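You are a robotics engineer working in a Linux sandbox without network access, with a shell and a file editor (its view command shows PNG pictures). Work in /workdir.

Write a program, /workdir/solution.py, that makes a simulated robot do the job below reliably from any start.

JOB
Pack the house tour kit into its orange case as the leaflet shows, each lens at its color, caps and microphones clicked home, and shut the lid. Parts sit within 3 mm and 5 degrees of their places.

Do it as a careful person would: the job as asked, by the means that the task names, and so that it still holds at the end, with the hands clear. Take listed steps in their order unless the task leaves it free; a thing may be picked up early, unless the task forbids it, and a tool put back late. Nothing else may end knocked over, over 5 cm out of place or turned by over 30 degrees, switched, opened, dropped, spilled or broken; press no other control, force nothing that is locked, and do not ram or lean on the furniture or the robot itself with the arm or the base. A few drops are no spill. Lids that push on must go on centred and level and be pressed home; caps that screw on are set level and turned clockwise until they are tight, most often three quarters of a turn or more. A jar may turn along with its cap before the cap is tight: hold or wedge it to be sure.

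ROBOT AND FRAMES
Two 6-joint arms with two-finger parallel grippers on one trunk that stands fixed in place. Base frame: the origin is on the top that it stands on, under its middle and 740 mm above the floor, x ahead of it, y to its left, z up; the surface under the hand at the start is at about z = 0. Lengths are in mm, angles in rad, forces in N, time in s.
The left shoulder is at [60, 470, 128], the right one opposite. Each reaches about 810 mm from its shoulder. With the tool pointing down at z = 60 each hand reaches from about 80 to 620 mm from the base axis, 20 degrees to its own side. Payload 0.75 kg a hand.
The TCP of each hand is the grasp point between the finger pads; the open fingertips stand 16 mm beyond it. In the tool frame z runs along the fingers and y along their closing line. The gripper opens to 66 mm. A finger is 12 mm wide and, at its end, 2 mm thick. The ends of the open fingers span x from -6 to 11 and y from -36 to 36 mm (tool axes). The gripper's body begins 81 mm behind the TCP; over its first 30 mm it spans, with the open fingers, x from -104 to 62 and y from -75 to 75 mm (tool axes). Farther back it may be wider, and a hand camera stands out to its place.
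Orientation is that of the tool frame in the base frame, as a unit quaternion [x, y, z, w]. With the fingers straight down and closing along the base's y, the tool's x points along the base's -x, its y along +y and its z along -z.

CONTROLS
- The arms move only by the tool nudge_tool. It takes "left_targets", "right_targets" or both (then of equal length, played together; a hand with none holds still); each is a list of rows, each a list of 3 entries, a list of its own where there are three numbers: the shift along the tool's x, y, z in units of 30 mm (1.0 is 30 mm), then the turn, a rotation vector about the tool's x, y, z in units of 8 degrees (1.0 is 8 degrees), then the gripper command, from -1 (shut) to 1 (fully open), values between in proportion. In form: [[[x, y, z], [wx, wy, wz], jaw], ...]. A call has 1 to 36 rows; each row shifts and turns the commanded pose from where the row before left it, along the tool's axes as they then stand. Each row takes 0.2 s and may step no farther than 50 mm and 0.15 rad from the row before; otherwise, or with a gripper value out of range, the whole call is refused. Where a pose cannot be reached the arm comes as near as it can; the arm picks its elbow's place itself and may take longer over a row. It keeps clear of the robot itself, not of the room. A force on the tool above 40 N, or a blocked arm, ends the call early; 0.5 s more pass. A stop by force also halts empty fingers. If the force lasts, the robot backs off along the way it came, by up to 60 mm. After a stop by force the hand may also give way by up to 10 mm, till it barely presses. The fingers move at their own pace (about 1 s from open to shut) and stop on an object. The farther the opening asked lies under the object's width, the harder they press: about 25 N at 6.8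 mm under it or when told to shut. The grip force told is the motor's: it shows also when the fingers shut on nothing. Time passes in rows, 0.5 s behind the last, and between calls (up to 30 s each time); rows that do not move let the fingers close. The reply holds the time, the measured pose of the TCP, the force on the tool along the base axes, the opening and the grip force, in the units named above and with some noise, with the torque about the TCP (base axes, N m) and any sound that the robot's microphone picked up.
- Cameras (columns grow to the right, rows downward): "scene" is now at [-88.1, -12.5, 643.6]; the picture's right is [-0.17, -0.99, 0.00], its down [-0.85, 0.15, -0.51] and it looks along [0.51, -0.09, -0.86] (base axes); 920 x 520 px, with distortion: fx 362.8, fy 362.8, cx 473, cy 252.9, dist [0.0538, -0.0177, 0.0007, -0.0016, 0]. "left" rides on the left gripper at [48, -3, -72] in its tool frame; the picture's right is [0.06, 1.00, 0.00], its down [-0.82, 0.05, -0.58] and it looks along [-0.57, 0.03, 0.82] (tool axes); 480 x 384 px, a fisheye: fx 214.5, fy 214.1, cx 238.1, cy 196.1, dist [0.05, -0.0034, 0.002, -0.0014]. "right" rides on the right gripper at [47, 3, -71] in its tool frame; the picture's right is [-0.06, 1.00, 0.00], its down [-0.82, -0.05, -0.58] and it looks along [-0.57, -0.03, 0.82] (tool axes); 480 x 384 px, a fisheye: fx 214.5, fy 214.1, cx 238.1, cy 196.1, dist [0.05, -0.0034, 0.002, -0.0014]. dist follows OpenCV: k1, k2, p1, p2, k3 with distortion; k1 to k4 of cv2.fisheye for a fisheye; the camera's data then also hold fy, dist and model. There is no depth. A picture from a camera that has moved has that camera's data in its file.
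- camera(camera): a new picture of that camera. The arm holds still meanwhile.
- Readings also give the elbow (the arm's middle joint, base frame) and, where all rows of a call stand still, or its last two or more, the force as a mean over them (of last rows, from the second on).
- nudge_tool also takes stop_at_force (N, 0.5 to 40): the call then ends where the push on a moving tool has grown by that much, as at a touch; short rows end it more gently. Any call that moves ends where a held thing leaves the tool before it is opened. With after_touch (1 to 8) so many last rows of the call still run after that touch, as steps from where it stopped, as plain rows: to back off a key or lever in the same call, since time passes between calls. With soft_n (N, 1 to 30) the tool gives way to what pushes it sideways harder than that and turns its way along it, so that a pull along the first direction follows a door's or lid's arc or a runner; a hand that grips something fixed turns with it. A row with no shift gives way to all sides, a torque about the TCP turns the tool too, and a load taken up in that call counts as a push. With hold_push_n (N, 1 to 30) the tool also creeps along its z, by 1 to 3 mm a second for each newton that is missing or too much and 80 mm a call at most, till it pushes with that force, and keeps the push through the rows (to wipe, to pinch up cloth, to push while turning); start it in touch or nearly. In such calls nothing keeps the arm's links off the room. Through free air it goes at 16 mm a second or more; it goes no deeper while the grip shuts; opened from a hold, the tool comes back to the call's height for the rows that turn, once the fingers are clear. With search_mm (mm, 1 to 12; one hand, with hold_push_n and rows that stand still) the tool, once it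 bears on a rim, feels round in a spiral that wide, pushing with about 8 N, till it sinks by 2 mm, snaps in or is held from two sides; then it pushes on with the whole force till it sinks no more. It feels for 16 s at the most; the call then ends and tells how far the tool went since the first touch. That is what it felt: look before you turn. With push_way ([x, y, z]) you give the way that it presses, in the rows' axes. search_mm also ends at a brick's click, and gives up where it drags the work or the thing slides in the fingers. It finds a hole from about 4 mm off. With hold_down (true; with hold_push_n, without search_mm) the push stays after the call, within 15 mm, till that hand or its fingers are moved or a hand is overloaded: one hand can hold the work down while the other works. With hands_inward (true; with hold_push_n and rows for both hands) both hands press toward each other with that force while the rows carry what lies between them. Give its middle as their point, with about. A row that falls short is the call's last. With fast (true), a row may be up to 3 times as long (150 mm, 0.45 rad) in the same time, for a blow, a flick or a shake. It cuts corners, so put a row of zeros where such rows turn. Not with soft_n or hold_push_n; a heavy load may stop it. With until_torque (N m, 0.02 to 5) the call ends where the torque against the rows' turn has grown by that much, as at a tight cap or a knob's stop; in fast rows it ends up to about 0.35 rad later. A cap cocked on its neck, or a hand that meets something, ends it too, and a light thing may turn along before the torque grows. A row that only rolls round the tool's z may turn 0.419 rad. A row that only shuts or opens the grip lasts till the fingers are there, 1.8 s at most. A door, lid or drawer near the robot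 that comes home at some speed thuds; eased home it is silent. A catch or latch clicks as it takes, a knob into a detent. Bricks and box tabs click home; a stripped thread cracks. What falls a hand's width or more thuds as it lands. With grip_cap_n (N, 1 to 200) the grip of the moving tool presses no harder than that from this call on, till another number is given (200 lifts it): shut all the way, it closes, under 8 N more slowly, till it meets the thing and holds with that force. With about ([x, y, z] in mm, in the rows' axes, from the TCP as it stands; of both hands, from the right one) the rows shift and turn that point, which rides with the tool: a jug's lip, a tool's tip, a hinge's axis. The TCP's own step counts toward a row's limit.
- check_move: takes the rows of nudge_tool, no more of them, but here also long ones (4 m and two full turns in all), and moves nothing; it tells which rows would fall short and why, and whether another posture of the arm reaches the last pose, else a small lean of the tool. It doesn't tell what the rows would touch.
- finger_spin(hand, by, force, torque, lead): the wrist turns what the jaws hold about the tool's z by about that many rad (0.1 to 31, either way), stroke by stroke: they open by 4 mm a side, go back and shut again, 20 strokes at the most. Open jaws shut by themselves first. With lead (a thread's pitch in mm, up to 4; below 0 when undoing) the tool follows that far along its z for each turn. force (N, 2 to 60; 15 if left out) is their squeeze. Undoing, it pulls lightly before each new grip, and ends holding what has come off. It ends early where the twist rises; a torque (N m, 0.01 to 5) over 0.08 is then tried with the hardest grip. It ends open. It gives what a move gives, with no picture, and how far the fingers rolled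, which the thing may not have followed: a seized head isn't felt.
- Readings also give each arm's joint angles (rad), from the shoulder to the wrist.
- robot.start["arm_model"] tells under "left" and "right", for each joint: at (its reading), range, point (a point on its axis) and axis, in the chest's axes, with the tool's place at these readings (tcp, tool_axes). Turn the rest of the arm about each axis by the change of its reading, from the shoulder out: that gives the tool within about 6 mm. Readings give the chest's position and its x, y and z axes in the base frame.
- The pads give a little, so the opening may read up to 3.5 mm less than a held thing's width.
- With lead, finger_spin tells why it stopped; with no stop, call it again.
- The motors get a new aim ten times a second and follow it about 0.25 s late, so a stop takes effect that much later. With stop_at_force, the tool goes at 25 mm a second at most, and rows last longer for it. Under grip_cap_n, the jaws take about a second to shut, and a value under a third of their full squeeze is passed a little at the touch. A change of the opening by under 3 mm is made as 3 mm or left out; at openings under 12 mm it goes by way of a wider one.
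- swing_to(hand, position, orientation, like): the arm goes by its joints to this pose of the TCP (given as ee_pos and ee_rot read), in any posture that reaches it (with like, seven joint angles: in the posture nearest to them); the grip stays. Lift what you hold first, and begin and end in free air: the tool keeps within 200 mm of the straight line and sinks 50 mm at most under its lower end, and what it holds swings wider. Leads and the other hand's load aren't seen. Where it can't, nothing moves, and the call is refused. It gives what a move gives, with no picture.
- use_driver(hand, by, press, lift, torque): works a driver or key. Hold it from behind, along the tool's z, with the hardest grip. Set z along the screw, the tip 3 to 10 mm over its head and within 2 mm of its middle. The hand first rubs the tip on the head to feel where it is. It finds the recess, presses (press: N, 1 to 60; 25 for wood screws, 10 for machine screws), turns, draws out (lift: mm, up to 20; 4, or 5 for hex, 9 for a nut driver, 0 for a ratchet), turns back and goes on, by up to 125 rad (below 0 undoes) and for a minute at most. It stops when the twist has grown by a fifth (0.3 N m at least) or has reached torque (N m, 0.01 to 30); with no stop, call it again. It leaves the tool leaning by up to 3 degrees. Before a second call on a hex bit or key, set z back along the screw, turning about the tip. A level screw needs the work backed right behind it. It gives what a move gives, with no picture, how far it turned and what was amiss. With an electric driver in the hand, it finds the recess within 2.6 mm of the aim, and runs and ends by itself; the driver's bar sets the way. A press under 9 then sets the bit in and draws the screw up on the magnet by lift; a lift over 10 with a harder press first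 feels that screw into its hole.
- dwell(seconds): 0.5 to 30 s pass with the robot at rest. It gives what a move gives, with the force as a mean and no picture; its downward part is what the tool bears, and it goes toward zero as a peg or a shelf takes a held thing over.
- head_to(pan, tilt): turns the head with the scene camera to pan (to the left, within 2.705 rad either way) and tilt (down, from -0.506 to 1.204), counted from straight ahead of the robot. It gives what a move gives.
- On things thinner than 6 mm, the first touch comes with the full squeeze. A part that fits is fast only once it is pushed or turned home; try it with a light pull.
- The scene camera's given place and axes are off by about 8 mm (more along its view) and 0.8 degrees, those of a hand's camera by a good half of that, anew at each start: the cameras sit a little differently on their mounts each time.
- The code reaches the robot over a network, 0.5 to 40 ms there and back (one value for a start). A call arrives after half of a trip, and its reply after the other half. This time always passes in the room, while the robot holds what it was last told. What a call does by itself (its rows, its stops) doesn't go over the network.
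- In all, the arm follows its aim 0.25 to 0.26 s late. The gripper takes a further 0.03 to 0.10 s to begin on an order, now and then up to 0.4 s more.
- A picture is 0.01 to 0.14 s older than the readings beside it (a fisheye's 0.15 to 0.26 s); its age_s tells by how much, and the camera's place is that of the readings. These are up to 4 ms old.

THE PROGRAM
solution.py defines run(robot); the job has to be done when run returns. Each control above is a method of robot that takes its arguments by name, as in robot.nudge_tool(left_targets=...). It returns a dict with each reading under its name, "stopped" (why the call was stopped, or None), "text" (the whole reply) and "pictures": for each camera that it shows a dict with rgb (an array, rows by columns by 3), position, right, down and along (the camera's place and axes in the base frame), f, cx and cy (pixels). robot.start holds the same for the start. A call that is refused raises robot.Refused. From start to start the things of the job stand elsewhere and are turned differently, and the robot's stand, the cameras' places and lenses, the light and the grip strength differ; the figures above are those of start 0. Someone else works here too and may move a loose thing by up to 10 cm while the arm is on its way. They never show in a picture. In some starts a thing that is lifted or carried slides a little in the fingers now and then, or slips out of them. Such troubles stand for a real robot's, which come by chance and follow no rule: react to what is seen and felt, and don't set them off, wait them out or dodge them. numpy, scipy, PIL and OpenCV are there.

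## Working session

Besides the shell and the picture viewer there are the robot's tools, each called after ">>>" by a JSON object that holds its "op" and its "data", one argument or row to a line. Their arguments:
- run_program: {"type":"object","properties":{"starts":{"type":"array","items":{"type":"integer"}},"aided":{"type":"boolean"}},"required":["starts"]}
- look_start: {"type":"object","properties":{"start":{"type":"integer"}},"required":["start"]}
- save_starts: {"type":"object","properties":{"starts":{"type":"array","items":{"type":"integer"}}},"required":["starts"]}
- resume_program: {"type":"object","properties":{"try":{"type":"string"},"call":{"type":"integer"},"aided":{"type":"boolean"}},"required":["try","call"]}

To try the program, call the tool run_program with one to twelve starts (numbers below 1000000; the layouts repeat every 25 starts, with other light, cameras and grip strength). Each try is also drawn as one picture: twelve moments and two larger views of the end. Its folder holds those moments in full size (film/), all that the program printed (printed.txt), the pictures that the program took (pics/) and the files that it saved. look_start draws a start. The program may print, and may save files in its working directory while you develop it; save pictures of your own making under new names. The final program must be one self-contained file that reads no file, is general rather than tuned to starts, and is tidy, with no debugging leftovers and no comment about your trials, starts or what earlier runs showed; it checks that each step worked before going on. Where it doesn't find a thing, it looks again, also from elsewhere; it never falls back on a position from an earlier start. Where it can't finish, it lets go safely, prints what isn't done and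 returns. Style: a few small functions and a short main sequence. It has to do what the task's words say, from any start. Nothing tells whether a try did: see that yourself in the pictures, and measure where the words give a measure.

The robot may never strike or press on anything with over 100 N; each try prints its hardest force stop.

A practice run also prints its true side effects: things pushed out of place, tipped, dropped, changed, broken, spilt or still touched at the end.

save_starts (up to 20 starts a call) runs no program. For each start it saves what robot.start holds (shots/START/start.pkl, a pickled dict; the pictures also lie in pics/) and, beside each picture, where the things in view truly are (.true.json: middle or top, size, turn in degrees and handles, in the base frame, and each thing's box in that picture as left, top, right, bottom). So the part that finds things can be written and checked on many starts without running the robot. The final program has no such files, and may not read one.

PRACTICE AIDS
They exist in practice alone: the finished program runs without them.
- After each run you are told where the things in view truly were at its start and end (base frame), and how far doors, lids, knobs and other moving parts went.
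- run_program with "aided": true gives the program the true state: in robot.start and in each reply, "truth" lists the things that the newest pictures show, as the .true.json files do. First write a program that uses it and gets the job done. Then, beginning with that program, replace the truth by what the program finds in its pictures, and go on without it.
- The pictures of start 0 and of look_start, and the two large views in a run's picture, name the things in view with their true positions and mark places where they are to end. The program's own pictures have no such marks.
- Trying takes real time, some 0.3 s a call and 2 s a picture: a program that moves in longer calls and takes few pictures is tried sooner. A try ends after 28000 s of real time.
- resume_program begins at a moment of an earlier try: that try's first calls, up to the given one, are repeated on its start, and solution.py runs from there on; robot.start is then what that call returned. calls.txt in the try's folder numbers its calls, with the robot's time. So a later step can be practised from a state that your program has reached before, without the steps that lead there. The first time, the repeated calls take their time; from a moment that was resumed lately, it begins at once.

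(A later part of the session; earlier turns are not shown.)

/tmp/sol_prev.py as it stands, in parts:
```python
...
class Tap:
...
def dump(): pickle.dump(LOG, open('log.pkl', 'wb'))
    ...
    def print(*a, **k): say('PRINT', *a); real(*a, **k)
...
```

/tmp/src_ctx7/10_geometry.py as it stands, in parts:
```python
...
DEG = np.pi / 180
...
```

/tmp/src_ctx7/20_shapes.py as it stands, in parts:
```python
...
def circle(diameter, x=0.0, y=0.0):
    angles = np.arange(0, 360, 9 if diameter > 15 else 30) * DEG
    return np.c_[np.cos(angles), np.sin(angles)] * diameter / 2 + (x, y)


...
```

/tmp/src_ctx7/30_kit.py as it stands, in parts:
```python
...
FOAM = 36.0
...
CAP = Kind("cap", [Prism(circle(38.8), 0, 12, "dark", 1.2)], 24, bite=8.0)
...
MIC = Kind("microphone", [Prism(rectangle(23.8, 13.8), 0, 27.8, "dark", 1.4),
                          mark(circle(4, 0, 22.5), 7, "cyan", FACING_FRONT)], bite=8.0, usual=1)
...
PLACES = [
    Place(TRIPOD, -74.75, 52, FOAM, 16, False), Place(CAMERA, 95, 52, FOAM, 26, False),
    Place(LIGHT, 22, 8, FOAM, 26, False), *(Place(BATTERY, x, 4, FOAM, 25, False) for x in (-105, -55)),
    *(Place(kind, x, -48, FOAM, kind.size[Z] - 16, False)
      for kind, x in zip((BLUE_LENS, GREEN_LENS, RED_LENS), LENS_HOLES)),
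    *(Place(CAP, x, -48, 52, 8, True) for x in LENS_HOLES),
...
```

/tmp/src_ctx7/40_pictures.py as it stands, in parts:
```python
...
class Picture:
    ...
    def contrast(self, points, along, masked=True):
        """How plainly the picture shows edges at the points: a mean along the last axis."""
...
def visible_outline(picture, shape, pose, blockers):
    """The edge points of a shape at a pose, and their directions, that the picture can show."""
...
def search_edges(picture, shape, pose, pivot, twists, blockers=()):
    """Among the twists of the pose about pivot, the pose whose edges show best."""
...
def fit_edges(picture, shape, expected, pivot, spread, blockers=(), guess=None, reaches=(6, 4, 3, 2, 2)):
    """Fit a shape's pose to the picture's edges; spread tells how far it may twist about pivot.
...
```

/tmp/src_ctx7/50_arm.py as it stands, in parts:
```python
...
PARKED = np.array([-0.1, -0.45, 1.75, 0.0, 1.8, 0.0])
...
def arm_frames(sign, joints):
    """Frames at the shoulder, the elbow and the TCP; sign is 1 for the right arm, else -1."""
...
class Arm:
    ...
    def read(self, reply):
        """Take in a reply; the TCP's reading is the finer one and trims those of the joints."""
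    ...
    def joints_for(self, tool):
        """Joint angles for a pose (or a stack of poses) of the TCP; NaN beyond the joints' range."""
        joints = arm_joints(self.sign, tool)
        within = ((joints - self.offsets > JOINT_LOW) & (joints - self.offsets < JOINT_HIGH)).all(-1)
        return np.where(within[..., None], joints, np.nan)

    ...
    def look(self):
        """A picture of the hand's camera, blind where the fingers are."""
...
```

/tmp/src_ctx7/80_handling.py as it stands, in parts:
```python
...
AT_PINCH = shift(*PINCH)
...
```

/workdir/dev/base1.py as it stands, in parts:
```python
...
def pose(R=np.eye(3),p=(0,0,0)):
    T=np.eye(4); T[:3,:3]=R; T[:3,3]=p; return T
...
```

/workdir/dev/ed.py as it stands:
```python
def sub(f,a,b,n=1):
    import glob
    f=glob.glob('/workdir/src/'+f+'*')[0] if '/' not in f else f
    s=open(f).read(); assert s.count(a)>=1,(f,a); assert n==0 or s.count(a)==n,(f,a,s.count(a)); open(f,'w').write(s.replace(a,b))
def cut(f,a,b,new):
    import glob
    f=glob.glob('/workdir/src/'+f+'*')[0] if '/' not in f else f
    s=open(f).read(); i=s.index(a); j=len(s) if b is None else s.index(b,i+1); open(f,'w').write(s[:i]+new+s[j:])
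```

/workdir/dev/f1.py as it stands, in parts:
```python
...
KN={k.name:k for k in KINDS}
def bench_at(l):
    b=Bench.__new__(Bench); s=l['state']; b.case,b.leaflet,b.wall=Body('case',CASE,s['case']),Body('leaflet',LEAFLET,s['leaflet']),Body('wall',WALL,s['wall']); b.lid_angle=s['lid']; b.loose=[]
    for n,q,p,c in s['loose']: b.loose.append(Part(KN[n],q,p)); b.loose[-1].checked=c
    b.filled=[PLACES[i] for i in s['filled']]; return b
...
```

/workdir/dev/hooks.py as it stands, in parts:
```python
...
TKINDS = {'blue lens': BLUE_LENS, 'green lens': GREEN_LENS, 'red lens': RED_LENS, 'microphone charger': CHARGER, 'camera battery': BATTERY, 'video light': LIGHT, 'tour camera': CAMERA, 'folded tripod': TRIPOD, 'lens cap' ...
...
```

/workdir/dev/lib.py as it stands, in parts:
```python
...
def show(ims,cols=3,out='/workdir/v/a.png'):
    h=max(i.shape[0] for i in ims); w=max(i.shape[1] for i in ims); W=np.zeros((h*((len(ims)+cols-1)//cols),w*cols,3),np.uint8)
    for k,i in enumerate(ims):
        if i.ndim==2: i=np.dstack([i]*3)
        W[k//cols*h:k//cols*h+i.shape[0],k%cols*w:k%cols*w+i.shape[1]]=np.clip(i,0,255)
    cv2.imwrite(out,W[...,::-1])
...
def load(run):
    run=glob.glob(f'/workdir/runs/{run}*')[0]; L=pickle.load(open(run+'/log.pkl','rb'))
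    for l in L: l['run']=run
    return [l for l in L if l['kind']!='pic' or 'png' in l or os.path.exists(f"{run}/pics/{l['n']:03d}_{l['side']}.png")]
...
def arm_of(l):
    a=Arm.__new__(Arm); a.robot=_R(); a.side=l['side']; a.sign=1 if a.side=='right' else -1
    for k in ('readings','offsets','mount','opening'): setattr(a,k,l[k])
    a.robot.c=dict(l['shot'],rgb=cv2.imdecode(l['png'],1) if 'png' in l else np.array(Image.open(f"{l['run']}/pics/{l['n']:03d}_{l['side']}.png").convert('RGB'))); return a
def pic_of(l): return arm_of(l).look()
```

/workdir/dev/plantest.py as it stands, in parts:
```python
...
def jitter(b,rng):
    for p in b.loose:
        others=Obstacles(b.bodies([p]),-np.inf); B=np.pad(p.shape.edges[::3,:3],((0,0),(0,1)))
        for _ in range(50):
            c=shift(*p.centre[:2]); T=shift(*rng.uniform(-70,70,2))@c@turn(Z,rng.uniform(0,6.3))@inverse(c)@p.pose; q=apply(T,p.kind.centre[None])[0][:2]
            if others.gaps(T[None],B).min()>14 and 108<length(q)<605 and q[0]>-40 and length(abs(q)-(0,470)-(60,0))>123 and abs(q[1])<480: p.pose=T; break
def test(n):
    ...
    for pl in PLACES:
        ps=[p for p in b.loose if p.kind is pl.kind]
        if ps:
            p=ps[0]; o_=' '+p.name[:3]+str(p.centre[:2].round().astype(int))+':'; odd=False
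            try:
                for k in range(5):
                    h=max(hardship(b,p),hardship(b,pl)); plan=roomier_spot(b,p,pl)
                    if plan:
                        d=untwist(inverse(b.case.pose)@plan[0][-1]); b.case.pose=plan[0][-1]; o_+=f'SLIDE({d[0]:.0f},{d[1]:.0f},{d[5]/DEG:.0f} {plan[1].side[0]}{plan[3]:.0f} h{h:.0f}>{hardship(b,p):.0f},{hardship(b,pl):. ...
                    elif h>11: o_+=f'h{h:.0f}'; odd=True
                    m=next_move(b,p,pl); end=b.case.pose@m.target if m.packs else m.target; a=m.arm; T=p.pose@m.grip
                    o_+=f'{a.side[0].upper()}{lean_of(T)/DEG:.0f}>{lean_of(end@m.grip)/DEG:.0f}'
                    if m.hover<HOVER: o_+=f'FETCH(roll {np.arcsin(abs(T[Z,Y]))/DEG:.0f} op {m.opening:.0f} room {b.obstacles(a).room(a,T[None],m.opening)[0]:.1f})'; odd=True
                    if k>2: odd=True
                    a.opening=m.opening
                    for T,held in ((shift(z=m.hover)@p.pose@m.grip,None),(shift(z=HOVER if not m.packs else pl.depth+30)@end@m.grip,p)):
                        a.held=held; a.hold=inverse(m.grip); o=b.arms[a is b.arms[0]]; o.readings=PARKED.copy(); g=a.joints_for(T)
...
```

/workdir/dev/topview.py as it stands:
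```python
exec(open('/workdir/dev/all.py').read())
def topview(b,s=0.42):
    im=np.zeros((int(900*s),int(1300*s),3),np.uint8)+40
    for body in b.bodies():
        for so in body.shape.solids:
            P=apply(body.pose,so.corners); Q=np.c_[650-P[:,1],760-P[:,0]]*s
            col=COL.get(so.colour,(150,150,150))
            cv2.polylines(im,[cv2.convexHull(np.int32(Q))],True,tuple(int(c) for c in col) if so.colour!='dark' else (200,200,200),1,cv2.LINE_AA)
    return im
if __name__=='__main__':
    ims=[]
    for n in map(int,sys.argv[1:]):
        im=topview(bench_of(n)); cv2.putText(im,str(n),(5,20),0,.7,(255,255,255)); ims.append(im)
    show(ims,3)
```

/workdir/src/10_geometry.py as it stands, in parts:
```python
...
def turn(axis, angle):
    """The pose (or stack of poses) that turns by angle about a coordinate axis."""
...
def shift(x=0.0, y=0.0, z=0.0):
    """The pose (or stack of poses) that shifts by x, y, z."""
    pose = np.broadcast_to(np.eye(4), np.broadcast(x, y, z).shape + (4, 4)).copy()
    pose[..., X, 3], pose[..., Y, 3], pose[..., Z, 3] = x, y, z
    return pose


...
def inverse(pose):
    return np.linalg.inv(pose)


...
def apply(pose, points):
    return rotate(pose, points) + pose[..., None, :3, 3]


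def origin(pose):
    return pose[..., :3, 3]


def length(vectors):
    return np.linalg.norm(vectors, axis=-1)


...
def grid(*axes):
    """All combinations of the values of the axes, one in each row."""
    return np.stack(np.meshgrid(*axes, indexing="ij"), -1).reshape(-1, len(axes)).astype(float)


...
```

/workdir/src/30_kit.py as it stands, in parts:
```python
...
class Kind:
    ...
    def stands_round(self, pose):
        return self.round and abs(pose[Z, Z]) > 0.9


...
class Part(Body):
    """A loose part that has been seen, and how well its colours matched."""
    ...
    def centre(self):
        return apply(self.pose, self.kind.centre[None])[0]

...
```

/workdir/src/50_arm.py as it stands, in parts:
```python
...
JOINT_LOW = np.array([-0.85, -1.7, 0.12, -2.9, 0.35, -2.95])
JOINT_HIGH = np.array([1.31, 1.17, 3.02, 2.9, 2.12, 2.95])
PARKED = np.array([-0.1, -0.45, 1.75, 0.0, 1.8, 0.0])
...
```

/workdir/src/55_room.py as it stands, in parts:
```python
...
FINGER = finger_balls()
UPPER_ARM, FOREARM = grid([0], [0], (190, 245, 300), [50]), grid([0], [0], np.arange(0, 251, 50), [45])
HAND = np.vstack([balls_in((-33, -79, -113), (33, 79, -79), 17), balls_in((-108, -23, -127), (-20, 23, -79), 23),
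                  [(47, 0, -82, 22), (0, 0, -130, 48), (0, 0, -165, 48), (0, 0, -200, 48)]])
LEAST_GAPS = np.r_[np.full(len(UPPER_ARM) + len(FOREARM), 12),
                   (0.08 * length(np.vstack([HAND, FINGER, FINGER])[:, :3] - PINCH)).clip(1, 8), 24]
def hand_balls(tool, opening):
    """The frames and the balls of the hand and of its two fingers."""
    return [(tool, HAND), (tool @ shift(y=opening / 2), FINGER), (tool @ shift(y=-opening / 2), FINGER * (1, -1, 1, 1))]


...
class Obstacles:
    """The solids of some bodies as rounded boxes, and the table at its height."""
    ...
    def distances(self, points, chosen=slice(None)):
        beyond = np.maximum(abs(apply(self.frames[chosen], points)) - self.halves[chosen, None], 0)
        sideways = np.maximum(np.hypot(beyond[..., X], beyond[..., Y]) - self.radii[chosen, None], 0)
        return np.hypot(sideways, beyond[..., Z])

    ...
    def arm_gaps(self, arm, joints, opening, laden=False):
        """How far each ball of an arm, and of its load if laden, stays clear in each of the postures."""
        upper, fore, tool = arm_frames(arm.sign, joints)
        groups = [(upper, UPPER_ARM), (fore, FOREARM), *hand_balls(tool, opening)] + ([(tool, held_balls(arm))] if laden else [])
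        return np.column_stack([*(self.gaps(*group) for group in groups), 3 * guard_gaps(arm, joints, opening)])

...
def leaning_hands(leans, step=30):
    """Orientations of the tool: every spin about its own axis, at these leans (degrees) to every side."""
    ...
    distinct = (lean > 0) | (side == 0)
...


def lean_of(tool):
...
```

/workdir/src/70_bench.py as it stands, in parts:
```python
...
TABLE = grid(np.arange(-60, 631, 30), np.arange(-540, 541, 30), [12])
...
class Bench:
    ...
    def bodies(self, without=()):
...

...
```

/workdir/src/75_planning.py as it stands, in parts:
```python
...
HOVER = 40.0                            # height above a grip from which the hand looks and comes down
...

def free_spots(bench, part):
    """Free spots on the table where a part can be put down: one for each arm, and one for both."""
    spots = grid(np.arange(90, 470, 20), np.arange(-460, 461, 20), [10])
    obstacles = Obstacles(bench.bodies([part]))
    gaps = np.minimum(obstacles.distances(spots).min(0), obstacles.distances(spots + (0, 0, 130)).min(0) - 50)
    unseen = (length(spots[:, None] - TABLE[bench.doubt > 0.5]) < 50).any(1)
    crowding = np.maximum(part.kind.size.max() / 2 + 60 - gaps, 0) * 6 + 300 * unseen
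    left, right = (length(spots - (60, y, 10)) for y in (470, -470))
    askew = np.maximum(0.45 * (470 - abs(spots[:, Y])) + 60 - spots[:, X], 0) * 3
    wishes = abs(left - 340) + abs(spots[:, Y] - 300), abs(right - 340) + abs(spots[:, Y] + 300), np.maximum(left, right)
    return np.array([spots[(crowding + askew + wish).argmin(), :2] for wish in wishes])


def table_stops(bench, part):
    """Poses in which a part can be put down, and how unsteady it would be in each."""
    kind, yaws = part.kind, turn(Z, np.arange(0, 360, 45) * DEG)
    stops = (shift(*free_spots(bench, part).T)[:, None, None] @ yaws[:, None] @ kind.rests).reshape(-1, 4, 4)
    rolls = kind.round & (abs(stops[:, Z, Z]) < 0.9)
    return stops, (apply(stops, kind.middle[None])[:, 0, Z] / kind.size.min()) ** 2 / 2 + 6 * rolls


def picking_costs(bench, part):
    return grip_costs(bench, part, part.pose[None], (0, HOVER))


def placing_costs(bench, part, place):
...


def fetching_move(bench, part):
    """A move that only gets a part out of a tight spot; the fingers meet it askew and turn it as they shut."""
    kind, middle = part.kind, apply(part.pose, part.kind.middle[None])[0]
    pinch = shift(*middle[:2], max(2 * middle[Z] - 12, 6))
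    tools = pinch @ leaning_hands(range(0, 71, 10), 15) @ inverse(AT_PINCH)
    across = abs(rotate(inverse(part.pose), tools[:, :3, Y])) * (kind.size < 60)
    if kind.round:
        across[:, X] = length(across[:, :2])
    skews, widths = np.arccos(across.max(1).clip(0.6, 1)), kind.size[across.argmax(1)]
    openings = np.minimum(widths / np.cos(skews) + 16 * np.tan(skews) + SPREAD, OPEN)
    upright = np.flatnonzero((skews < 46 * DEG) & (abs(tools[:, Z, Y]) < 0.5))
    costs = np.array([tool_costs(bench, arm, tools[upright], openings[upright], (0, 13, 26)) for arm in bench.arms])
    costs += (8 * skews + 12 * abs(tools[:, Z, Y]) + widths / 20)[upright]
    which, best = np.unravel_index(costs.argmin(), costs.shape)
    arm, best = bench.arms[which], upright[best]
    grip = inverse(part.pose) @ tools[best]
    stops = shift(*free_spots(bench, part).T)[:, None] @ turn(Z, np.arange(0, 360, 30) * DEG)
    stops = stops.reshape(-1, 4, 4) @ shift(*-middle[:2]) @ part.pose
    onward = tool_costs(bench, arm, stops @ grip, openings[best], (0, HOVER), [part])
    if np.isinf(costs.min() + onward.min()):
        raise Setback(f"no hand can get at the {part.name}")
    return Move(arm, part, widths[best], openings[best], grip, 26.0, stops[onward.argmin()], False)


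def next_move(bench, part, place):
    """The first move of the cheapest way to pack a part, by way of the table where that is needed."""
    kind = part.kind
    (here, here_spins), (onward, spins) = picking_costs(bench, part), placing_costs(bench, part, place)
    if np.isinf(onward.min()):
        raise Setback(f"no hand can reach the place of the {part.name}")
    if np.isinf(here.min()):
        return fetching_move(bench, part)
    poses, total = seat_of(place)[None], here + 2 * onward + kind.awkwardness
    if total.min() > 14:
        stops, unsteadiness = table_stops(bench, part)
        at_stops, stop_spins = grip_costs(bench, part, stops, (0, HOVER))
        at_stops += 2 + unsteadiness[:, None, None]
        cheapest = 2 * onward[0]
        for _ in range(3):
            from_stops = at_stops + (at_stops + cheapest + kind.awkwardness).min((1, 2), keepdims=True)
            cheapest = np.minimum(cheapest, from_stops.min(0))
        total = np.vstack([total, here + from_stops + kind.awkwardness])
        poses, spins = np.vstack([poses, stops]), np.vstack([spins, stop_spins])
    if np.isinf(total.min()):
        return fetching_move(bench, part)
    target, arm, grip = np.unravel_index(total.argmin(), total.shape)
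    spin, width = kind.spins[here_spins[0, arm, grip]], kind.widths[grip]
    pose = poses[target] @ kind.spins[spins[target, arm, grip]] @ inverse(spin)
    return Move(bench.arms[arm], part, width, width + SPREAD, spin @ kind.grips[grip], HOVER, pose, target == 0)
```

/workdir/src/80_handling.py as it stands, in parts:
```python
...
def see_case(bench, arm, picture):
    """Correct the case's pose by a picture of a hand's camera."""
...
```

```bash
cd /workdir && cat > /tmp/a.py <<'E'
__name__='x'
exec(open('/workdir/dev/topview.py').read()); exec(open('/workdir/dev/plantest.py').read())
ims=[]; fw=find_way
def draw(b,a,q,im,col):
    u,f,t=arm_frames(a.sign,q)
    for T,B in [(u,UPPER_ARM),(f,FOREARM),*hand_balls(t,a.opening)]:
        for c,r in zip(apply(T,B[:,:3]),B[:,3]): cv2.circle(im,(int((650-c[1])*.5),int((760-c[0])*.5)),int(r*.5),col,1)
bo=bench_of
def bench_of(n):
    global B; B=bo(n); return B
def find_way(a,g,o,m):
    try: return fw(a,g,o,m)
    except Setback:
        im=topview(B,.5); draw(B,a,a.joints,im,(255,0,255)); draw(B,a,g,im,(0,255,255)); ims.append(im); G=o.arm_gaps(a,np.array([a.joints,g]),a.opening,a.held is not None)
        print(a.side,a.held and a.held.name,a.joints/DEG,g/DEG,G.min(1),G.argmin(1),G.shape); raise
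for n in (8,19): test(n)
b=bo(22); jitter(b,np.random.default_rng(47)); ims.append(topview(b,.5))
b.case.pose=b.case.pose@shift(0,-50); p=[p for p in b.loose if p.kind is CAP][-1]; b.filled=PLACES[:8]
c=placing_costs(b,p,PLACES[8])[0][0]; k=np.flatnonzero(np.isfinite(c).any(0)); print(c[:,k],CAP.awkwardness[k],lean_of(CAP.grips[k])/DEG,(CAP.grips[k]@AT_PINCH)[:,:3,3])
show(ims,2)
E
python3 /tmp/a.py
```

```text
right None [ 56.3   34.74  62.16   6.88  69.66 -27.34] [ 27.37  56.97  30.58  28.9  101.34  74.92] [-17.    21.98] [11 23] (2, 89)
8  bat[ 499 -125]:SLIDE(25,-75,30 r73 h40>3,2)R30>30(NOWAY)R15>15  24 s
left None [65.3  13.51 96.59 13.44 77.57 57.51] [  60.98  -17.66  139.77   12.92   67.58 -132.98] [-19.78  27.93] [36 42] (2, 89)
19  blu[115 285]:SLIDE(75,-75,45 l73 h40>2,2)L15>15(NOWAY)  69 s
[[ inf  inf  inf  inf  inf  inf  inf  inf  inf  inf  inf  inf  inf  inf  inf  inf  inf  inf  inf  inf  inf  inf  inf  inf  inf  inf  inf  inf  inf  inf  inf  inf  inf  inf  inf  inf  inf  inf  inf
   inf  inf  inf  inf  inf  inf  inf  inf  inf  inf  inf  inf  inf  inf  inf]
 [4.55 3.05 1.97 1.43 2.73 1.31 1.88 2.93 5.2  5.2  2.93 1.88 1.31 2.73 1.43 1.97 3.05 4.55 4.55 3.05 1.98 1.44 2.73 1.31 1.88 2.96 5.55 5.55 2.96 1.88 1.31 2.73 1.44 1.98 3.05 4.55 4.54 3.05 1.94
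  1.43 2.73 1.31 1.88 2.93 4.95 4.95 2.93 1.88 1.31 2.73 1.43 1.94 3.05 4.54]] [0.97 1.23 2.01 2.36 2.47 2.36 2.01 1.23 0.97 0.97 1.23 2.01 2.36 2.47 2.36 2.01 1.23 0.97 0.97 0.97 0.97 1.33 1.47 1.33 0.97 0.97 0.97 0.97 0.97 0.97 1.33 1.47 1.33 0.97 0.97 0.97 1.47 2.64 3.16
 3.4  3.47 3.4  3.16 2.64 1.47 1.47 2.64 3.16 3.4  3.47 3.4  3.16 2.64 1.47] [60. 45. 30. 15.  0. 15. 30. 45. 60. 60. 45. 30. 15.  0. 15. 30. 45. 60. 60. 45. 30. 15.  0. 15. 30. 45. 60. 60. 45. 30. 15.  0. 15. 30. 45. 60. 60. 45. 30. 15.  0. 15. 30. 45. 60. 60. 45. 30. 15.
  0. 15. 30. 45. 60.] [[0. 0. 6.]
 [0. 0. 6.]
 [0. 0. 6.]
 [0. 0. 6.]
 [0. 0. 6.]
 [0. 0. 6.]
 [0. 0. 6.]
 [0. 0. 6.]
 [0. 0. 6.]
 [0. 0. 6.]
 [0. 0. 6.]
 [0. 0. 6.]
 [0. 0. 6.]
 [0. 0. 6.]
 [0. 0. 6.]
 [0. 0. 6.]
 [0. 0. 6.]
 [0. 0. 6.]
 [0. 0. 4.]
 [0. 0. 4.]
 [0. 0. 4.]
 [0. 0. 4.]
 [0. 0. 4.]
 [0. 0. 4.]
 [0. 0. 4.]
 [0. 0. 4.]
 [0. 0. 4.]
 [0. 0. 4.]
 [0. 0. 4.]
 [0. 0. 4.]
 [0. 0. 4.]
 [0. 0. 4.]
 [0. 0. 4.]
 [0. 0. 4.]
 [0. 0. 4.]
 [0. 0. 4.]
 [0. 0. 8.]
 [0. 0. 8.]
 [0. 0. 8.]
 [0. 0. 8.]
 [0. 0. 8.]
 [0. 0. 8.]
 [0. 0. 8.]
 [0. 0. 8.]
 [0. 0. 8.]
 [0. 0. 8.]
 [0. 0. 8.]
 [0. 0. 8.]
 [0. 0. 8.]
 [0. 0. 8.]
 [0. 0. 8.]
 [0. 0. 8.]
 [0. 0. 8.]
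 [0. 0. 8.]]
```

View /workdir/v/a.png

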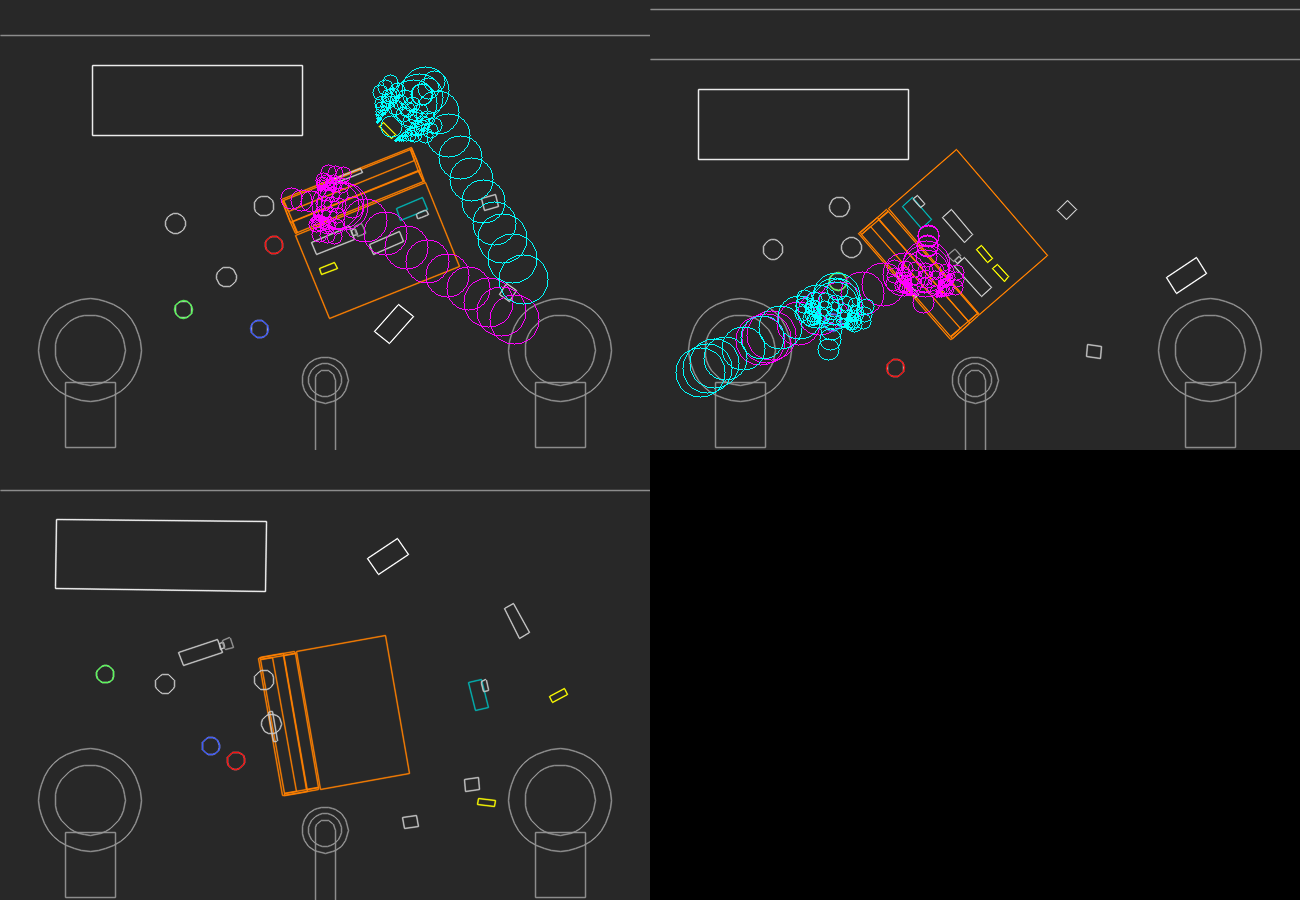

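```bash
cd /workdir && cat > /tmp/e.py <<'E'
exec(open('/workdir/dev/ed.py').read())
cut('75','def free_spots','def picking_costs','''def free_spots(bench, part, count):
    """Free spots on the table where a part can be put down: so many for each arm, and for both."""
    spots = grid(np.arange(50, 500, 20), np.arange(-460, 461, 20), [10])
    obstacles = Obstacles(bench.bodies([part]))
    gaps = np.minimum(obstacles.distances(spots).min(0), obstacles.distances(spots + (0, 0, 130)).min(0) - 50)
    unseen = (length(spots[:, None] - TABLE[bench.doubt > 0.5]) < 50).any(1)
    crowding = np.maximum(part.kind.size.max() / 2 + 60 - gaps, 0) * 6 + 300 * unseen
    left, right = (length(spots - (60, y, 10)) for y in (470, -470))
    askew = np.maximum(0.45 * (470 - abs(spots[:, Y])) + 60 - spots[:, X], 0) * 3
    chosen = []
    for wish in (abs(left - 340) + abs(spots[:, Y] - 300), abs(right - 340) + abs(spots[:, Y] + 300),
                 3 * np.maximum(left, right)):
        costs = crowding + askew + wish + 1000 * (gaps < part.kind.size.max() / 2 + 15)
        for _ in range(count):
            chosen.append(spots[costs.argmin()])
            costs[length(spots - chosen[-1]) < 70] = np.inf
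    return np.array(chosen)[:, :2]


def table_stops(bench, part, count):
    """Poses in which a part can be put down, and how unsteady it would be in each."""
    kind = part.kind
    rests = np.vstack([turn(Z, np.arange(0, 1 if kind.stands_round(rest) else 360, 45) * DEG) @ rest
                       for rest in kind.rests])
    stops = (shift(*free_spots(bench, part, count).T)[:, None] @ rests).reshape(-1, 4, 4)
    rolls = kind.round & (abs(stops[:, Z, Z]) < 0.9)
    return stops, (apply(stops, kind.middle[None])[:, 0, Z] / kind.size.min()) ** 2 / 2 + 6 * rolls


''')
sub('75','free_spots(bench, part).T)[:, None] @ turn','free_spots(bench, part, 2).T)[:, None] @ turn')
sub('75','''    if total.min() > 14:
        stops, unsteadiness = table_stops(bench, part)
''','''    for count, bearable in ((1, 14), (4, 40)):
        if total.min() < bearable:
            break
        stops, unsteadiness = table_stops(bench, part, count)
''')
sub('80','table_stops(bench, part)','table_stops(bench, part, 2)')
sub('dev/plantest.py',"b.case.pose=plan[0][-1]; o_","b.case.pose=plan[0][-1]; [setattr(a,'readings',PARKED.copy()) for a in b.arms]; plan[1].readings=plan[1].joints_for(shift(z=HOVER)@b.case.pose@plan[2]); o_")
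E
python3 /tmp/e.py; cat > /tmp/a.py <<'E'
__name__='x'
exec(open('/workdir/dev/topview.py').read()); exec(open('/workdir/dev/plantest.py').read())
test(47)
b=bench_of(13); jitter(b,np.random.default_rng(38)); show([topview(b,.7)],1)
E
python3 /tmp/a.py; cat dev/h2.py
```

```text
47  bat[  55 -323]:h40R20>20FETCH(roll 14 op 31 room 2.8)R15>15 cap[212 107]:SLIDE(0,-50,0 r73 h12>4,3)L15>15R15>15 cha[ 547 -126]:SLIDE(-25,0,15 r73 h40>8,3)L45>45R15>15 mic[  16 -171]:h40FAIL no hand can get at the microphone  103 s
__name__='x'
exec(open('/workdir/dev/f1.py').read())
# true motion of held parts in the tool frame
import re
for r in sorted(glob.glob(f'/workdir/runs/{sys.argv[1]}*')):
    L=load(r.split('/')[-1]); said={}
    for line in open(r+'/say.txt'):
        m=re.match(r'\[(\d+)\] +(hold|slipped) (.*)',line)
        if m: said[int(m.group(1))]=(m.group(2),re.sub(' +',' ',m.group(3)))
    prev=None
    for l in L:
        if l['kind']!='pic': continue
        if not l['held']: prev=None; continue
        k=KN[l['held']]; c0=apply(l['tool']@l['grasp'],k.centre[None])[0]; T=[t for t in l['truth'] or [] if TKINDS.get(t['name']) is k]
        if not T: continue
        t=min(T,key=lambda t:length(c0-t['centre'])); c=apply(inverse(l['tool']),np.array([t['centre']]))[0]
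        if prev is None: g0=l['grasp']; prev=c; first=c
        tilt=np.arccos((l['tool']@g0)[2,2].clip(-1,1))/DEG; s=said.get(l['n'],('',''))
        e=c-apply(g0,k.centre[None])[0]
        if s[0]=='slipped' or length((c-prev)[[0,2]])>3.0 and l['tag']!='sits_in': print(r[-3:],l['n'],k.name[:6],l['tag'][:6],'true-grasp',e.round(1),'step',(c-prev).round(1),'tilt',t['tilt'],round(tilt),*s)
        prev=c
```

View /workdir/v/a.png

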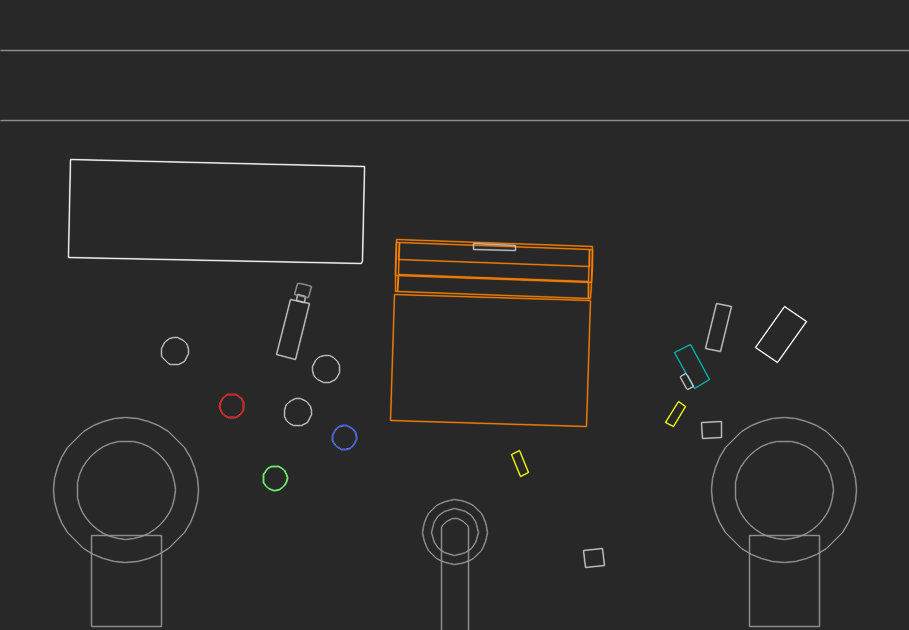

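```bash
cd /workdir && cat > /tmp/a.py <<'E'
__name__='x'
exec(open('/workdir/dev/topview.py').read()); exec(open('/workdir/dev/plantest.py').read())
b=bench_of(13); jitter(b,np.random.default_rng(38)); b.loose=[p for p in b.loose if p.kind is MIC]; p=min(b.loose,key=lambda p:p.centre[0]); a=b.arms[1]
T=shift(*p.centre[:2],6)@leaning_hands(range(0,71,10),15)@inverse(AT_PINCH); J=a.joints_for(T); ok=~np.isnan(J).any(1); print(ok.sum())
T,J=T[ok],J[ok]; G=b.obstacles(a).arm_gaps(a,J,45.)/LEAST_GAPS; balls=np.vstack([UPPER_ARM,FOREARM,HAND,FINGER,FINGER,[(0,0,0,0)]])
for i in np.argsort(-G.min(1))[:8]: print(round(lean_of(T[i])/DEG),round(np.arcsin(T[i,Z,Y])/DEG),(J[i]/DEG).round(),G[i].min().round(2),balls[G[i].argmin()].round(1))
E
python3 /tmp/a.py
```

```text
193
60 0 [  72.   20.  135.   61.   70. -155.] -0.65 [ 47.   0. -82.  22.]
60 0 [  71.   12.  155.   93.   58. -165.] -0.65 [ 47.   0. -82.  22.]
60 0 [  70.   16.  145.   75.   63. -159.] -0.65 [ 47.   0. -82.  22.]
50 0 [ 74.  10. 145.  70.  55.  31.] -1.2 [ -85.    0. -102.   23.]
70 0 [  66.   24.  144.   77.   72. -168.] -2.96 [ 47.   0. -82.  22.]
70 0 [  69.   28.  133.   64.   78. -162.] -2.96 [ 47.   0. -82.  22.]
70 0 [  73.   31.  123.   53.   85. -158.] -2.96 [ 47.   0. -82.  22.]
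50 11 [ 74.  10. 145.  70.  55.  16.] -3.93 [-1.2  1.5 15.5  1.4]
```

```bash
cd /workdir && python3 - <<'E'
exec(open('/workdir/dev/ed.py').read())
sub('75','leaning_hands(range(0, 71, 10), 15)','leaning_hands((0, 10, 20, 30, 40, 45, 50, 55, 60), 15)')
sub('50','JOINT_HIGH = np.array([1.31,','JOINT_HIGH = np.array([1.33,')
E
cat > dev/h8.py <<'E'
__name__='x'
exec(open('/workdir/dev/f1.py').read())
# data set of held pictures with the true centre in the tool frame (by way of the case where that is in view)
D=[]
for r in sorted(sum((glob.glob(f'/workdir/runs/{a}*') for a in sys.argv[1:]),[])):
    L=load(r.split('/')[-1]); g0=None; idx=0
    for l in L:
        if l['kind']!='pic': continue
        if not l['held']: g0=None; continue
        if l['tag']=='take' or g0 is None: g0=l['grasp']; idx=0; grip=l['n']
        k=KN[l['held']]; c0=apply(l['tool']@g0,k.centre[None])[0]; T=[t for t in l['truth'] or [] if TKINDS.get(t['name']) is k]
        if not T: continue
        t=min(T,key=lambda t:length(c0-t['centre'])); c=np.array([t['centre']]); share=0
        cs=[u for u in l['truth'] if u['name']=='orange kit case']
        if l['tag']=='line_up' and cs:
            b=bench_at(l); a=arm_of(l); a.held=Part(k,1,None); a.hold=g0; p=a.look()
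            try:
                see_case(b,a,p); pv=shift(*origin(a.tool)[:2],FOAM)
                # truth yaw is coarse: keep the seen yaw, and take the true offset from the case's middle
                c=c-cs[0]['centre']+origin(b.case.pose)+(0,0,18); c[0,2]=t['centre'][2]; share=1
            except Setback: pass
        D.append(dict(l={x:l[x] for x in ('png','shot','side','readings','offsets','mount','opening','tool','tag','n','state')},run=r[-3:],grip=grip,idx=idx,kind=k.name,g0=g0,true=apply(inverse(l['tool']),c)[0],tilt=t['tilt'],bycase=share)); idx+=1
pickle.dump(D,open('/workdir/dev/h8.pkl','wb')); print(len(D))
E
time python3 dev/h8.py 022
```

```text
896
real	0m48.367s
user	0m46.155s
sys	0m2.391s
```

```bash
cd /workdir && cat > dev/h9.py <<'E'
__name__='x'
exec(open('/workdir/dev/f1.py').read())
D=pickle.load(open('/workdir/dev/h8.pkl','rb'))
import collections
def cen(d,hold): return apply(hold,KN[d['kind']].centre[None])[0]
def fit(d,hold,spread,reaches=(4,3,2,2)):
    p=pic_of(d['l']); T=d['l']['tool']; pose,share=fit_edges(p,KN[d['kind']].shape,T@hold,T@AT_PINCH,spread,reaches=reaches); return inverse(T)@pose,share
def report(name,E):
    by=collections.defaultdict(list)
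    for k,e in E: by['lens' if 'lens' in k else k].append(e); by['ALL'].append(e)
    print(name)
    for k,e in by.items():
        e=np.array(e); m=np.median(e,0); print(f'   {k:11s} n{len(e):3d} med {m.round(1)} mad {(1.48*np.median(abs(e-m),0)).round(2)} p90 {np.percentile(abs(e),90,axis=0).round(1)} max {abs(e).max(0).round(1)}')
if len(sys.argv)>1:
    firsts={(d['run'],d['grip']):d for d in D if d['idx']==0}
    S=[d for d in D if d['bycase'] and d['idx']==2]
    report('g0',[(d['kind'],cen(d,d['g0'])-d['true']) for d in S])
    for sp in ((1.0,.2,.3,.002,.004,.002),(1.0,.2,1,.002,.004,.002),(.5,.2,.5,.002,.004,.002)):
        report(f'take pic {sp}',[(d['kind'],cen(d,fit(firsts[d['run'],d['grip']],d['g0'],sp)[0])-d['true']) for d in S])
        report(f'this pic {sp}',[(d['kind'],cen(d,fit(d,d['g0'],sp)[0])-d['true']) for d in S])
E
python3 dev/h9.py 1
```

```text
g0
   tripod      n 12 med [2.6 0.  0.5] mad [0.63 0.81 0.64] p90 [3.  0.9 2. ] max [3.3 1.  2. ]
   ALL         n161 med [-0.1  0.1  0.8] mad [0.78 0.69 1.05] p90 [1.7 1.  2.1] max [3.3 1.9 4.7]
   camera      n 11 med [ 0.1 -0.1  1.1] mad [1.25 0.49 0.77] p90 [1.2 0.8 2.2] max [1.4 0.9 3.8]
   light       n 12 med [-0.6  0.2  1.4] mad [0.77 0.57 0.8 ] p90 [1.3 0.8 1.9] max [1.5 1.1 2.1]
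   battery     n 24 med [-0.2 -0.3  0.6] mad [0.62 0.47 1.  ] p90 [1.4 1.1 2.1] max [2.  1.9 3.9]
   lens        n 36 med [-0.4  0.1  1.4] mad [0.44 0.61 0.54] p90 [1.3 0.9 2.6] max [1.8 1.3 3.8]
   cap         n 36 med [0.2 0.3 0.2] mad [0.65 0.76 0.73] p90 [1.  1.2 1.5] max [1.1 1.6 1.8]
   charger     n 10 med [-0.1  0.2 -0.2] mad [0.55 0.15 1.21] p90 [2.  1.1 1.9] max [2.1 1.3 3.3]
   microphone  n 20 med [-0.7  0.3  0.8] mad [0.72 0.63 0.79] p90 [1.4 0.9 1.9] max [2.1 0.9 4.7]
take pic (1.0, 0.2, 0.3, 0.002, 0.004, 0.002)
   tripod      n 12 med [2.2 0.  0.4] mad [0.63 0.79 0.64] p90 [3.  0.8 2.2] max [3.1 1.2 2.3]
   ALL         n161 med [-0.5  0.1  0.4] mad [0.84 0.63 1.21] p90 [1.8 1.  2. ] max [3.1 1.8 4. ]
   camera      n 11 med [-0.4  0.1  0.9] mad [0.4  0.24 0.66] p90 [1.2 0.7 2.2] max [1.3 0.9 3.5]
   light       n 12 med [-1.1  0.2  1.3] mad [0.59 0.46 0.84] p90 [1.5 0.6 1.9] max [1.8 1.1 2. ]
   battery     n 24 med [-0.6 -0.3  0.1] mad [0.51 0.46 0.82] p90 [1.4 1.  1.6] max [3.1 1.8 3.5]
   lens        n 36 med [-0.9  0.2  1.3] mad [0.37 0.78 0.79] p90 [1.4 1.  2.1] max [1.7 1.4 2.5]
   cap         n 36 med [ 0.2  0.2 -0.5] mad [0.58 0.68 0.42] p90 [0.8 1.1 1.2] max [1.2 1.6 1.5]
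   charger     n 10 med [ 0.1  0.  -0.6] mad [0.72 0.52 0.89] p90 [1.2 1.2 2.4] max [1.2 1.3 3.2]
   microphone  n 20 med [-1.2  0.3  0.9] mad [0.89 0.6  0.6 ] p90 [2.2 1.  2. ] max [2.9 1.  4. ]
this pic (1.0, 0.2, 0.3, 0.002, 0.004, 0.002)
   tripod      n 12 med [ 2.3 -0.   0.4] mad [0.38 0.8  0.71] p90 [3.  1.  1.4] max [3.2 1.1 2.1]
   ALL         n161 med [-0.4  0.2  0.5] mad [0.79 0.67 1.08] p90 [1.8 1.  2. ] max [3.2 1.9 4.6]
   camera      n 11 med [-0.4  0.2  0.9] mad [0.68 0.54 0.62] p90 [1.1 0.8 1.6] max [1.4 0.9 2.9]
   light       n 12 med [-0.7  0.2  0.8] mad [0.39 0.45 0.51] p90 [1.4 1.  1.4] max [1.7 1.1 1.9]
   battery     n 24 med [-0.6 -0.2  0.4] mad [0.88 0.38 1.  ] p90 [1.5 1.2 2. ] max [3.1 1.9 4.1]
   lens        n 36 med [-0.8  0.2  1.3] mad [0.55 0.69 0.82] p90 [1.5 1.  2.2] max [2.3 1.4 3.8]
   cap         n 36 med [-0.   0.2 -0.3] mad [0.56 0.71 0.63] p90 [1.  1.1 1.1] max [1.4 1.5 1.7]
   charger     n 10 med [ 0.1  0.1 -0.5] mad [0.6  0.33 0.82] p90 [0.9 1.  1.3] max [1.2 1.  1.6]
   microphone  n 20 med [-1.   0.3  0.7] mad [0.88 0.61 1.04] p90 [1.8 1.  2. ] max [2.8 1.1 4.6]
take pic (1.0, 0.2, 1, 0.002, 0.004, 0.002)
   tripod      n 12 med [ 2.3 -0.   0.3] mad [0.62 0.77 0.58] p90 [3.  0.9 2.3] max [3.1 1.1 2.8]
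   ALL         n161 med [-0.4  0.1  0.2] mad [0.86 0.67 1.27] p90 [1.8 1.  2. ] max [3.2 1.8 3.5]
   camera      n 11 med [-0.4  0.1  0.6] mad [0.49 0.22 0.81] p90 [1.1 0.7 2.3] max [1.3 0.9 3.5]
   light       n 12 med [-1.1  0.2  1. ] mad [0.48 0.45 1.13] p90 [1.5 0.6 1.9] max [1.8 1.1 2.1]
   battery     n 24 med [-0.5 -0.3 -0.3] mad [0.45 0.46 0.61] p90 [1.3 1.  1.1] max [3.2 1.8 3.2]
   lens        n 36 med [-0.8  0.2  1.1] mad [0.39 0.72 0.72] p90 [1.2 0.9 2. ] max [1.5 1.4 3.4]
   cap         n 36 med [ 0.3  0.2 -0.8] mad [0.55 0.68 0.5 ] p90 [0.9 1.1 1.5] max [1.4 1.6 2. ]
   charger     n 10 med [ 0.1  0.1 -1. ] mad [0.72 0.35 0.71] p90 [0.8 1.2 1.3] max [1.1 1.3 2.4]
   microphone  n 20 med [-1.4  0.3  0.8] mad [0.97 0.55 0.85] p90 [2.7 1.  2.9] max [3.  1.  3.5]
this pic (1.0, 0.2, 1, 0.002, 0.004, 0.002)
   tripod      n 12 med [ 2.3 -0.1  0.3] mad [0.37 0.8  0.51] p90 [3.  1.  1.6] max [3.3 1.  2.5]
   ALL         n161 med [-0.3  0.2  0.2] mad [0.82 0.66 1.13] p90 [1.9 1.  1.9] max [3.3 1.9 4.9]
   camera      n 11 med [-0.3  0.   1. ] mad [0.54 0.47 0.56] p90 [1.  0.7 1.4] max [1.4 0.9 2. ]
   light       n 12 med [-0.7  0.2  0.5] mad [0.44 0.44 0.35] p90 [1.4 1.  1.4] max [1.7 1.1 1.7]
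   battery     n 24 med [-0.5 -0.3  0.1] mad [0.75 0.34 0.92] p90 [1.5 1.2 1.4] max [3.  1.9 4.9]
   lens        n 36 med [-0.7  0.2  1.1] mad [0.7  0.68 0.82] p90 [1.3 0.9 2.2] max [2.  1.3 3.5]
   cap         n 36 med [ 0.2  0.2 -0.7] mad [0.51 0.68 0.59] p90 [1.  1.1 1.4] max [1.4 1.5 1.9]
   charger     n 10 med [ 0.1  0.2 -0.8] mad [0.58 0.29 0.58] p90 [0.7 1.  1.2] max [0.8 1.2 1.3]
   microphone  n 20 med [-0.9  0.3  0.8] mad [0.91 0.6  1.67] p90 [1.9 1.  2.7] max [3.  1.  3.8]
take pic (0.5, 0.2, 0.5, 0.002, 0.004, 0.002)
   tripod      n 12 med [ 2.2 -0.   0.3] mad [0.63 0.77 0.58] p90 [3.  0.8 2.2] max [3.1 1.1 2.6]
   ALL         n161 med [-0.4  0.1  0.3] mad [0.86 0.65 1.23] p90 [1.8 1.  1.9] max [3.1 1.8 3.7]
   camera      n 11 med [-0.4  0.1  0.7] mad [0.43 0.23 0.79] p90 [1.1 0.7 2.3] max [1.3 0.9 3.5]
   light       n 12 med [-1.1  0.2  1.1] mad [0.53 0.49 0.95] p90 [1.5 0.6 1.9] max [1.8 1.1 2. ]
   battery     n 24 med [-0.5 -0.3 -0.1] mad [0.52 0.45 0.57] p90 [1.3 1.  1.2] max [3.1 1.8 3.4]
   lens        n 36 med [-0.8  0.2  1.1] mad [0.37 0.78 0.85] p90 [1.2 1.  2.1] max [1.5 1.4 2.9]
   cap         n 36 med [ 0.2  0.2 -0.7] mad [0.6  0.69 0.46] p90 [0.9 1.1 1.4] max [1.2 1.6 1.8]
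   charger     n 10 med [ 0.1  0.1 -0.9] mad [0.72 0.35 0.71] p90 [0.8 1.2 1.3] max [1.1 1.3 2.3]
   microphone  n 20 med [-1.2  0.3  0.8] mad [0.79 0.59 0.9 ] p90 [2.1 1.  1.6] max [2.8 1.  3.7]
this pic (0.5, 0.2, 0.5, 0.002, 0.004, 0.002)
   tripod      n 12 med [ 2.3 -0.1  0.3] mad [0.37 0.8  0.52] p90 [3.  1.  1.6] max [3.3 1.  2.4]
   ALL         n161 med [-0.3  0.2  0.3] mad [0.83 0.67 1.07] p90 [1.8 1.  1.8] max [3.3 1.9 4.6]
   camera      n 11 med [-0.3  0.2  0.7] mad [0.67 0.52 0.76] p90 [1.  0.7 1.3] max [1.4 0.9 1.8]
   light       n 12 med [-0.7  0.2  0.5] mad [0.43 0.44 0.42] p90 [1.4 1.  1.4] max [1.7 1.1 1.8]
   battery     n 24 med [-0.5 -0.3  0.1] mad [0.88 0.36 0.86] p90 [1.4 1.2 1.4] max [2.9 1.9 4.4]
   lens        n 36 med [-0.7  0.2  1.2] mad [0.56 0.68 0.8 ] p90 [1.4 1.  2.1] max [2.1 1.4 3.5]
   cap         n 36 med [ 0.2  0.2 -0.6] mad [0.46 0.67 0.55] p90 [0.9 1.1 1.3] max [1.4 1.5 1.8]
   charger     n 10 med [ 0.1  0.2 -0.7] mad [0.54 0.29 0.61] p90 [0.8 1.  1.1] max [1.1 1.1 1.2]
   microphone  n 20 med [-0.9  0.3  0.7] mad [0.9  0.58 1.27] p90 [1.8 1.  2.3] max [2.8 1.1 4.6]
```

```bash
cd /workdir && cat > dev/h10.py <<'E'
import sys; A=sys.argv[1:]; sys.argv=sys.argv[:1]
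exec(open('/workdir/dev/h9.py').read())
R=[]
for d in D:
    p=pic_of(d['l']); T=d['l']['tool']; sh=KN[d['kind']].shape; g=T@d['g0']; pv=T@AT_PINCH
    p0,s0=fit_edges(p,sh,g,pv,(.6,.2,.8,.002,.004,.002),reaches=(4,3,2,2))
    q=search_edges(p,sh,g,pv,grid(np.arange(-9,9.1,1),[0],np.arange(-3,15.1,1),[0],[0],[0]))
    p1,s1=fit_edges(p,sh,q,pv,(1,.2,1,.002,.01,.002),reaches=(3,2,2))
    c=[p.contrast(*visible_outline(p,sh,x,[])) for x in (p0,p1)]
    tr=d['true']-cen(d,d['g0'])+(2.4*(inverse(T)@g)[:3,0] if d['kind']=='tripod' else 0)*-1
    R.append(dict(d=d,s0=s0,s1=s1,c=c,off=cen(d,inverse(T)@p1)-cen(d,d['g0']),tr=tr,down=-T[2,:3],tilt=np.arccos(g[2,2].clip(-1,1))/DEG))
pickle.dump(R,open('/tmp/R.pkl','wb'))
E
python3 dev/h10.py; cat > /tmp/a.py <<'E'
import pickle,numpy as np
np.set_printoptions(precision=1,suppress=True)
R=pickle.load(open('/tmp/R.pkl','rb')); L=lambda v:np.hypot(v[0],v[2]); seen={}
for r in R:
    d=r['d']; fl=(r['s1']-r['s0']>.2 and L(r['off'])>2); tr=L(r['tr'])>3.3 and d['idx']<3; k=(d['run'],d['grip'])
    if (fl or tr) and seen.get(k,0)<2:
        seen[k]=seen.get(k,0)+1
        print(d['run'],d['l']['n'],d['idx'],d['kind'][:5],d['l']['tag'][:4],'F'*fl+' '*(not fl),'T'*bool(tr)+' '*(not tr),'s %.2f %.2f c %.2f %.2f'%(r['s0'],r['s1'],*r['c']),'off',r['off'][[0,2]],'true',r['tr'][[0,2]],'g',r['down'][[0,2]],d['tilt'],round(r['tilt']))
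E
python3 /tmp/a.py
```

```text
Traceback (most recent call last):
  File "/tmp/a.py", line 8, in <module>
    print(d['run'],d['l']['n'],d['idx'],d['kind'][:5],d['l']['tag'][:4],'F'*fl+' '*(not fl),'T'*bool(tr)+' '*(not tr),'s %.2f %.2f c %.2f %.2f'%(r['s0'],r['s1'],*r['c']),'off',r['off'][[0,2]],'true',r['tr'][[0,2]],'g',r['down'][[0,2]],d['tilt'],round(r['tilt']))
                                                                        ~~~^~~
TypeError: can't multiply sequence by non-int of type 'numpy.bool'
```

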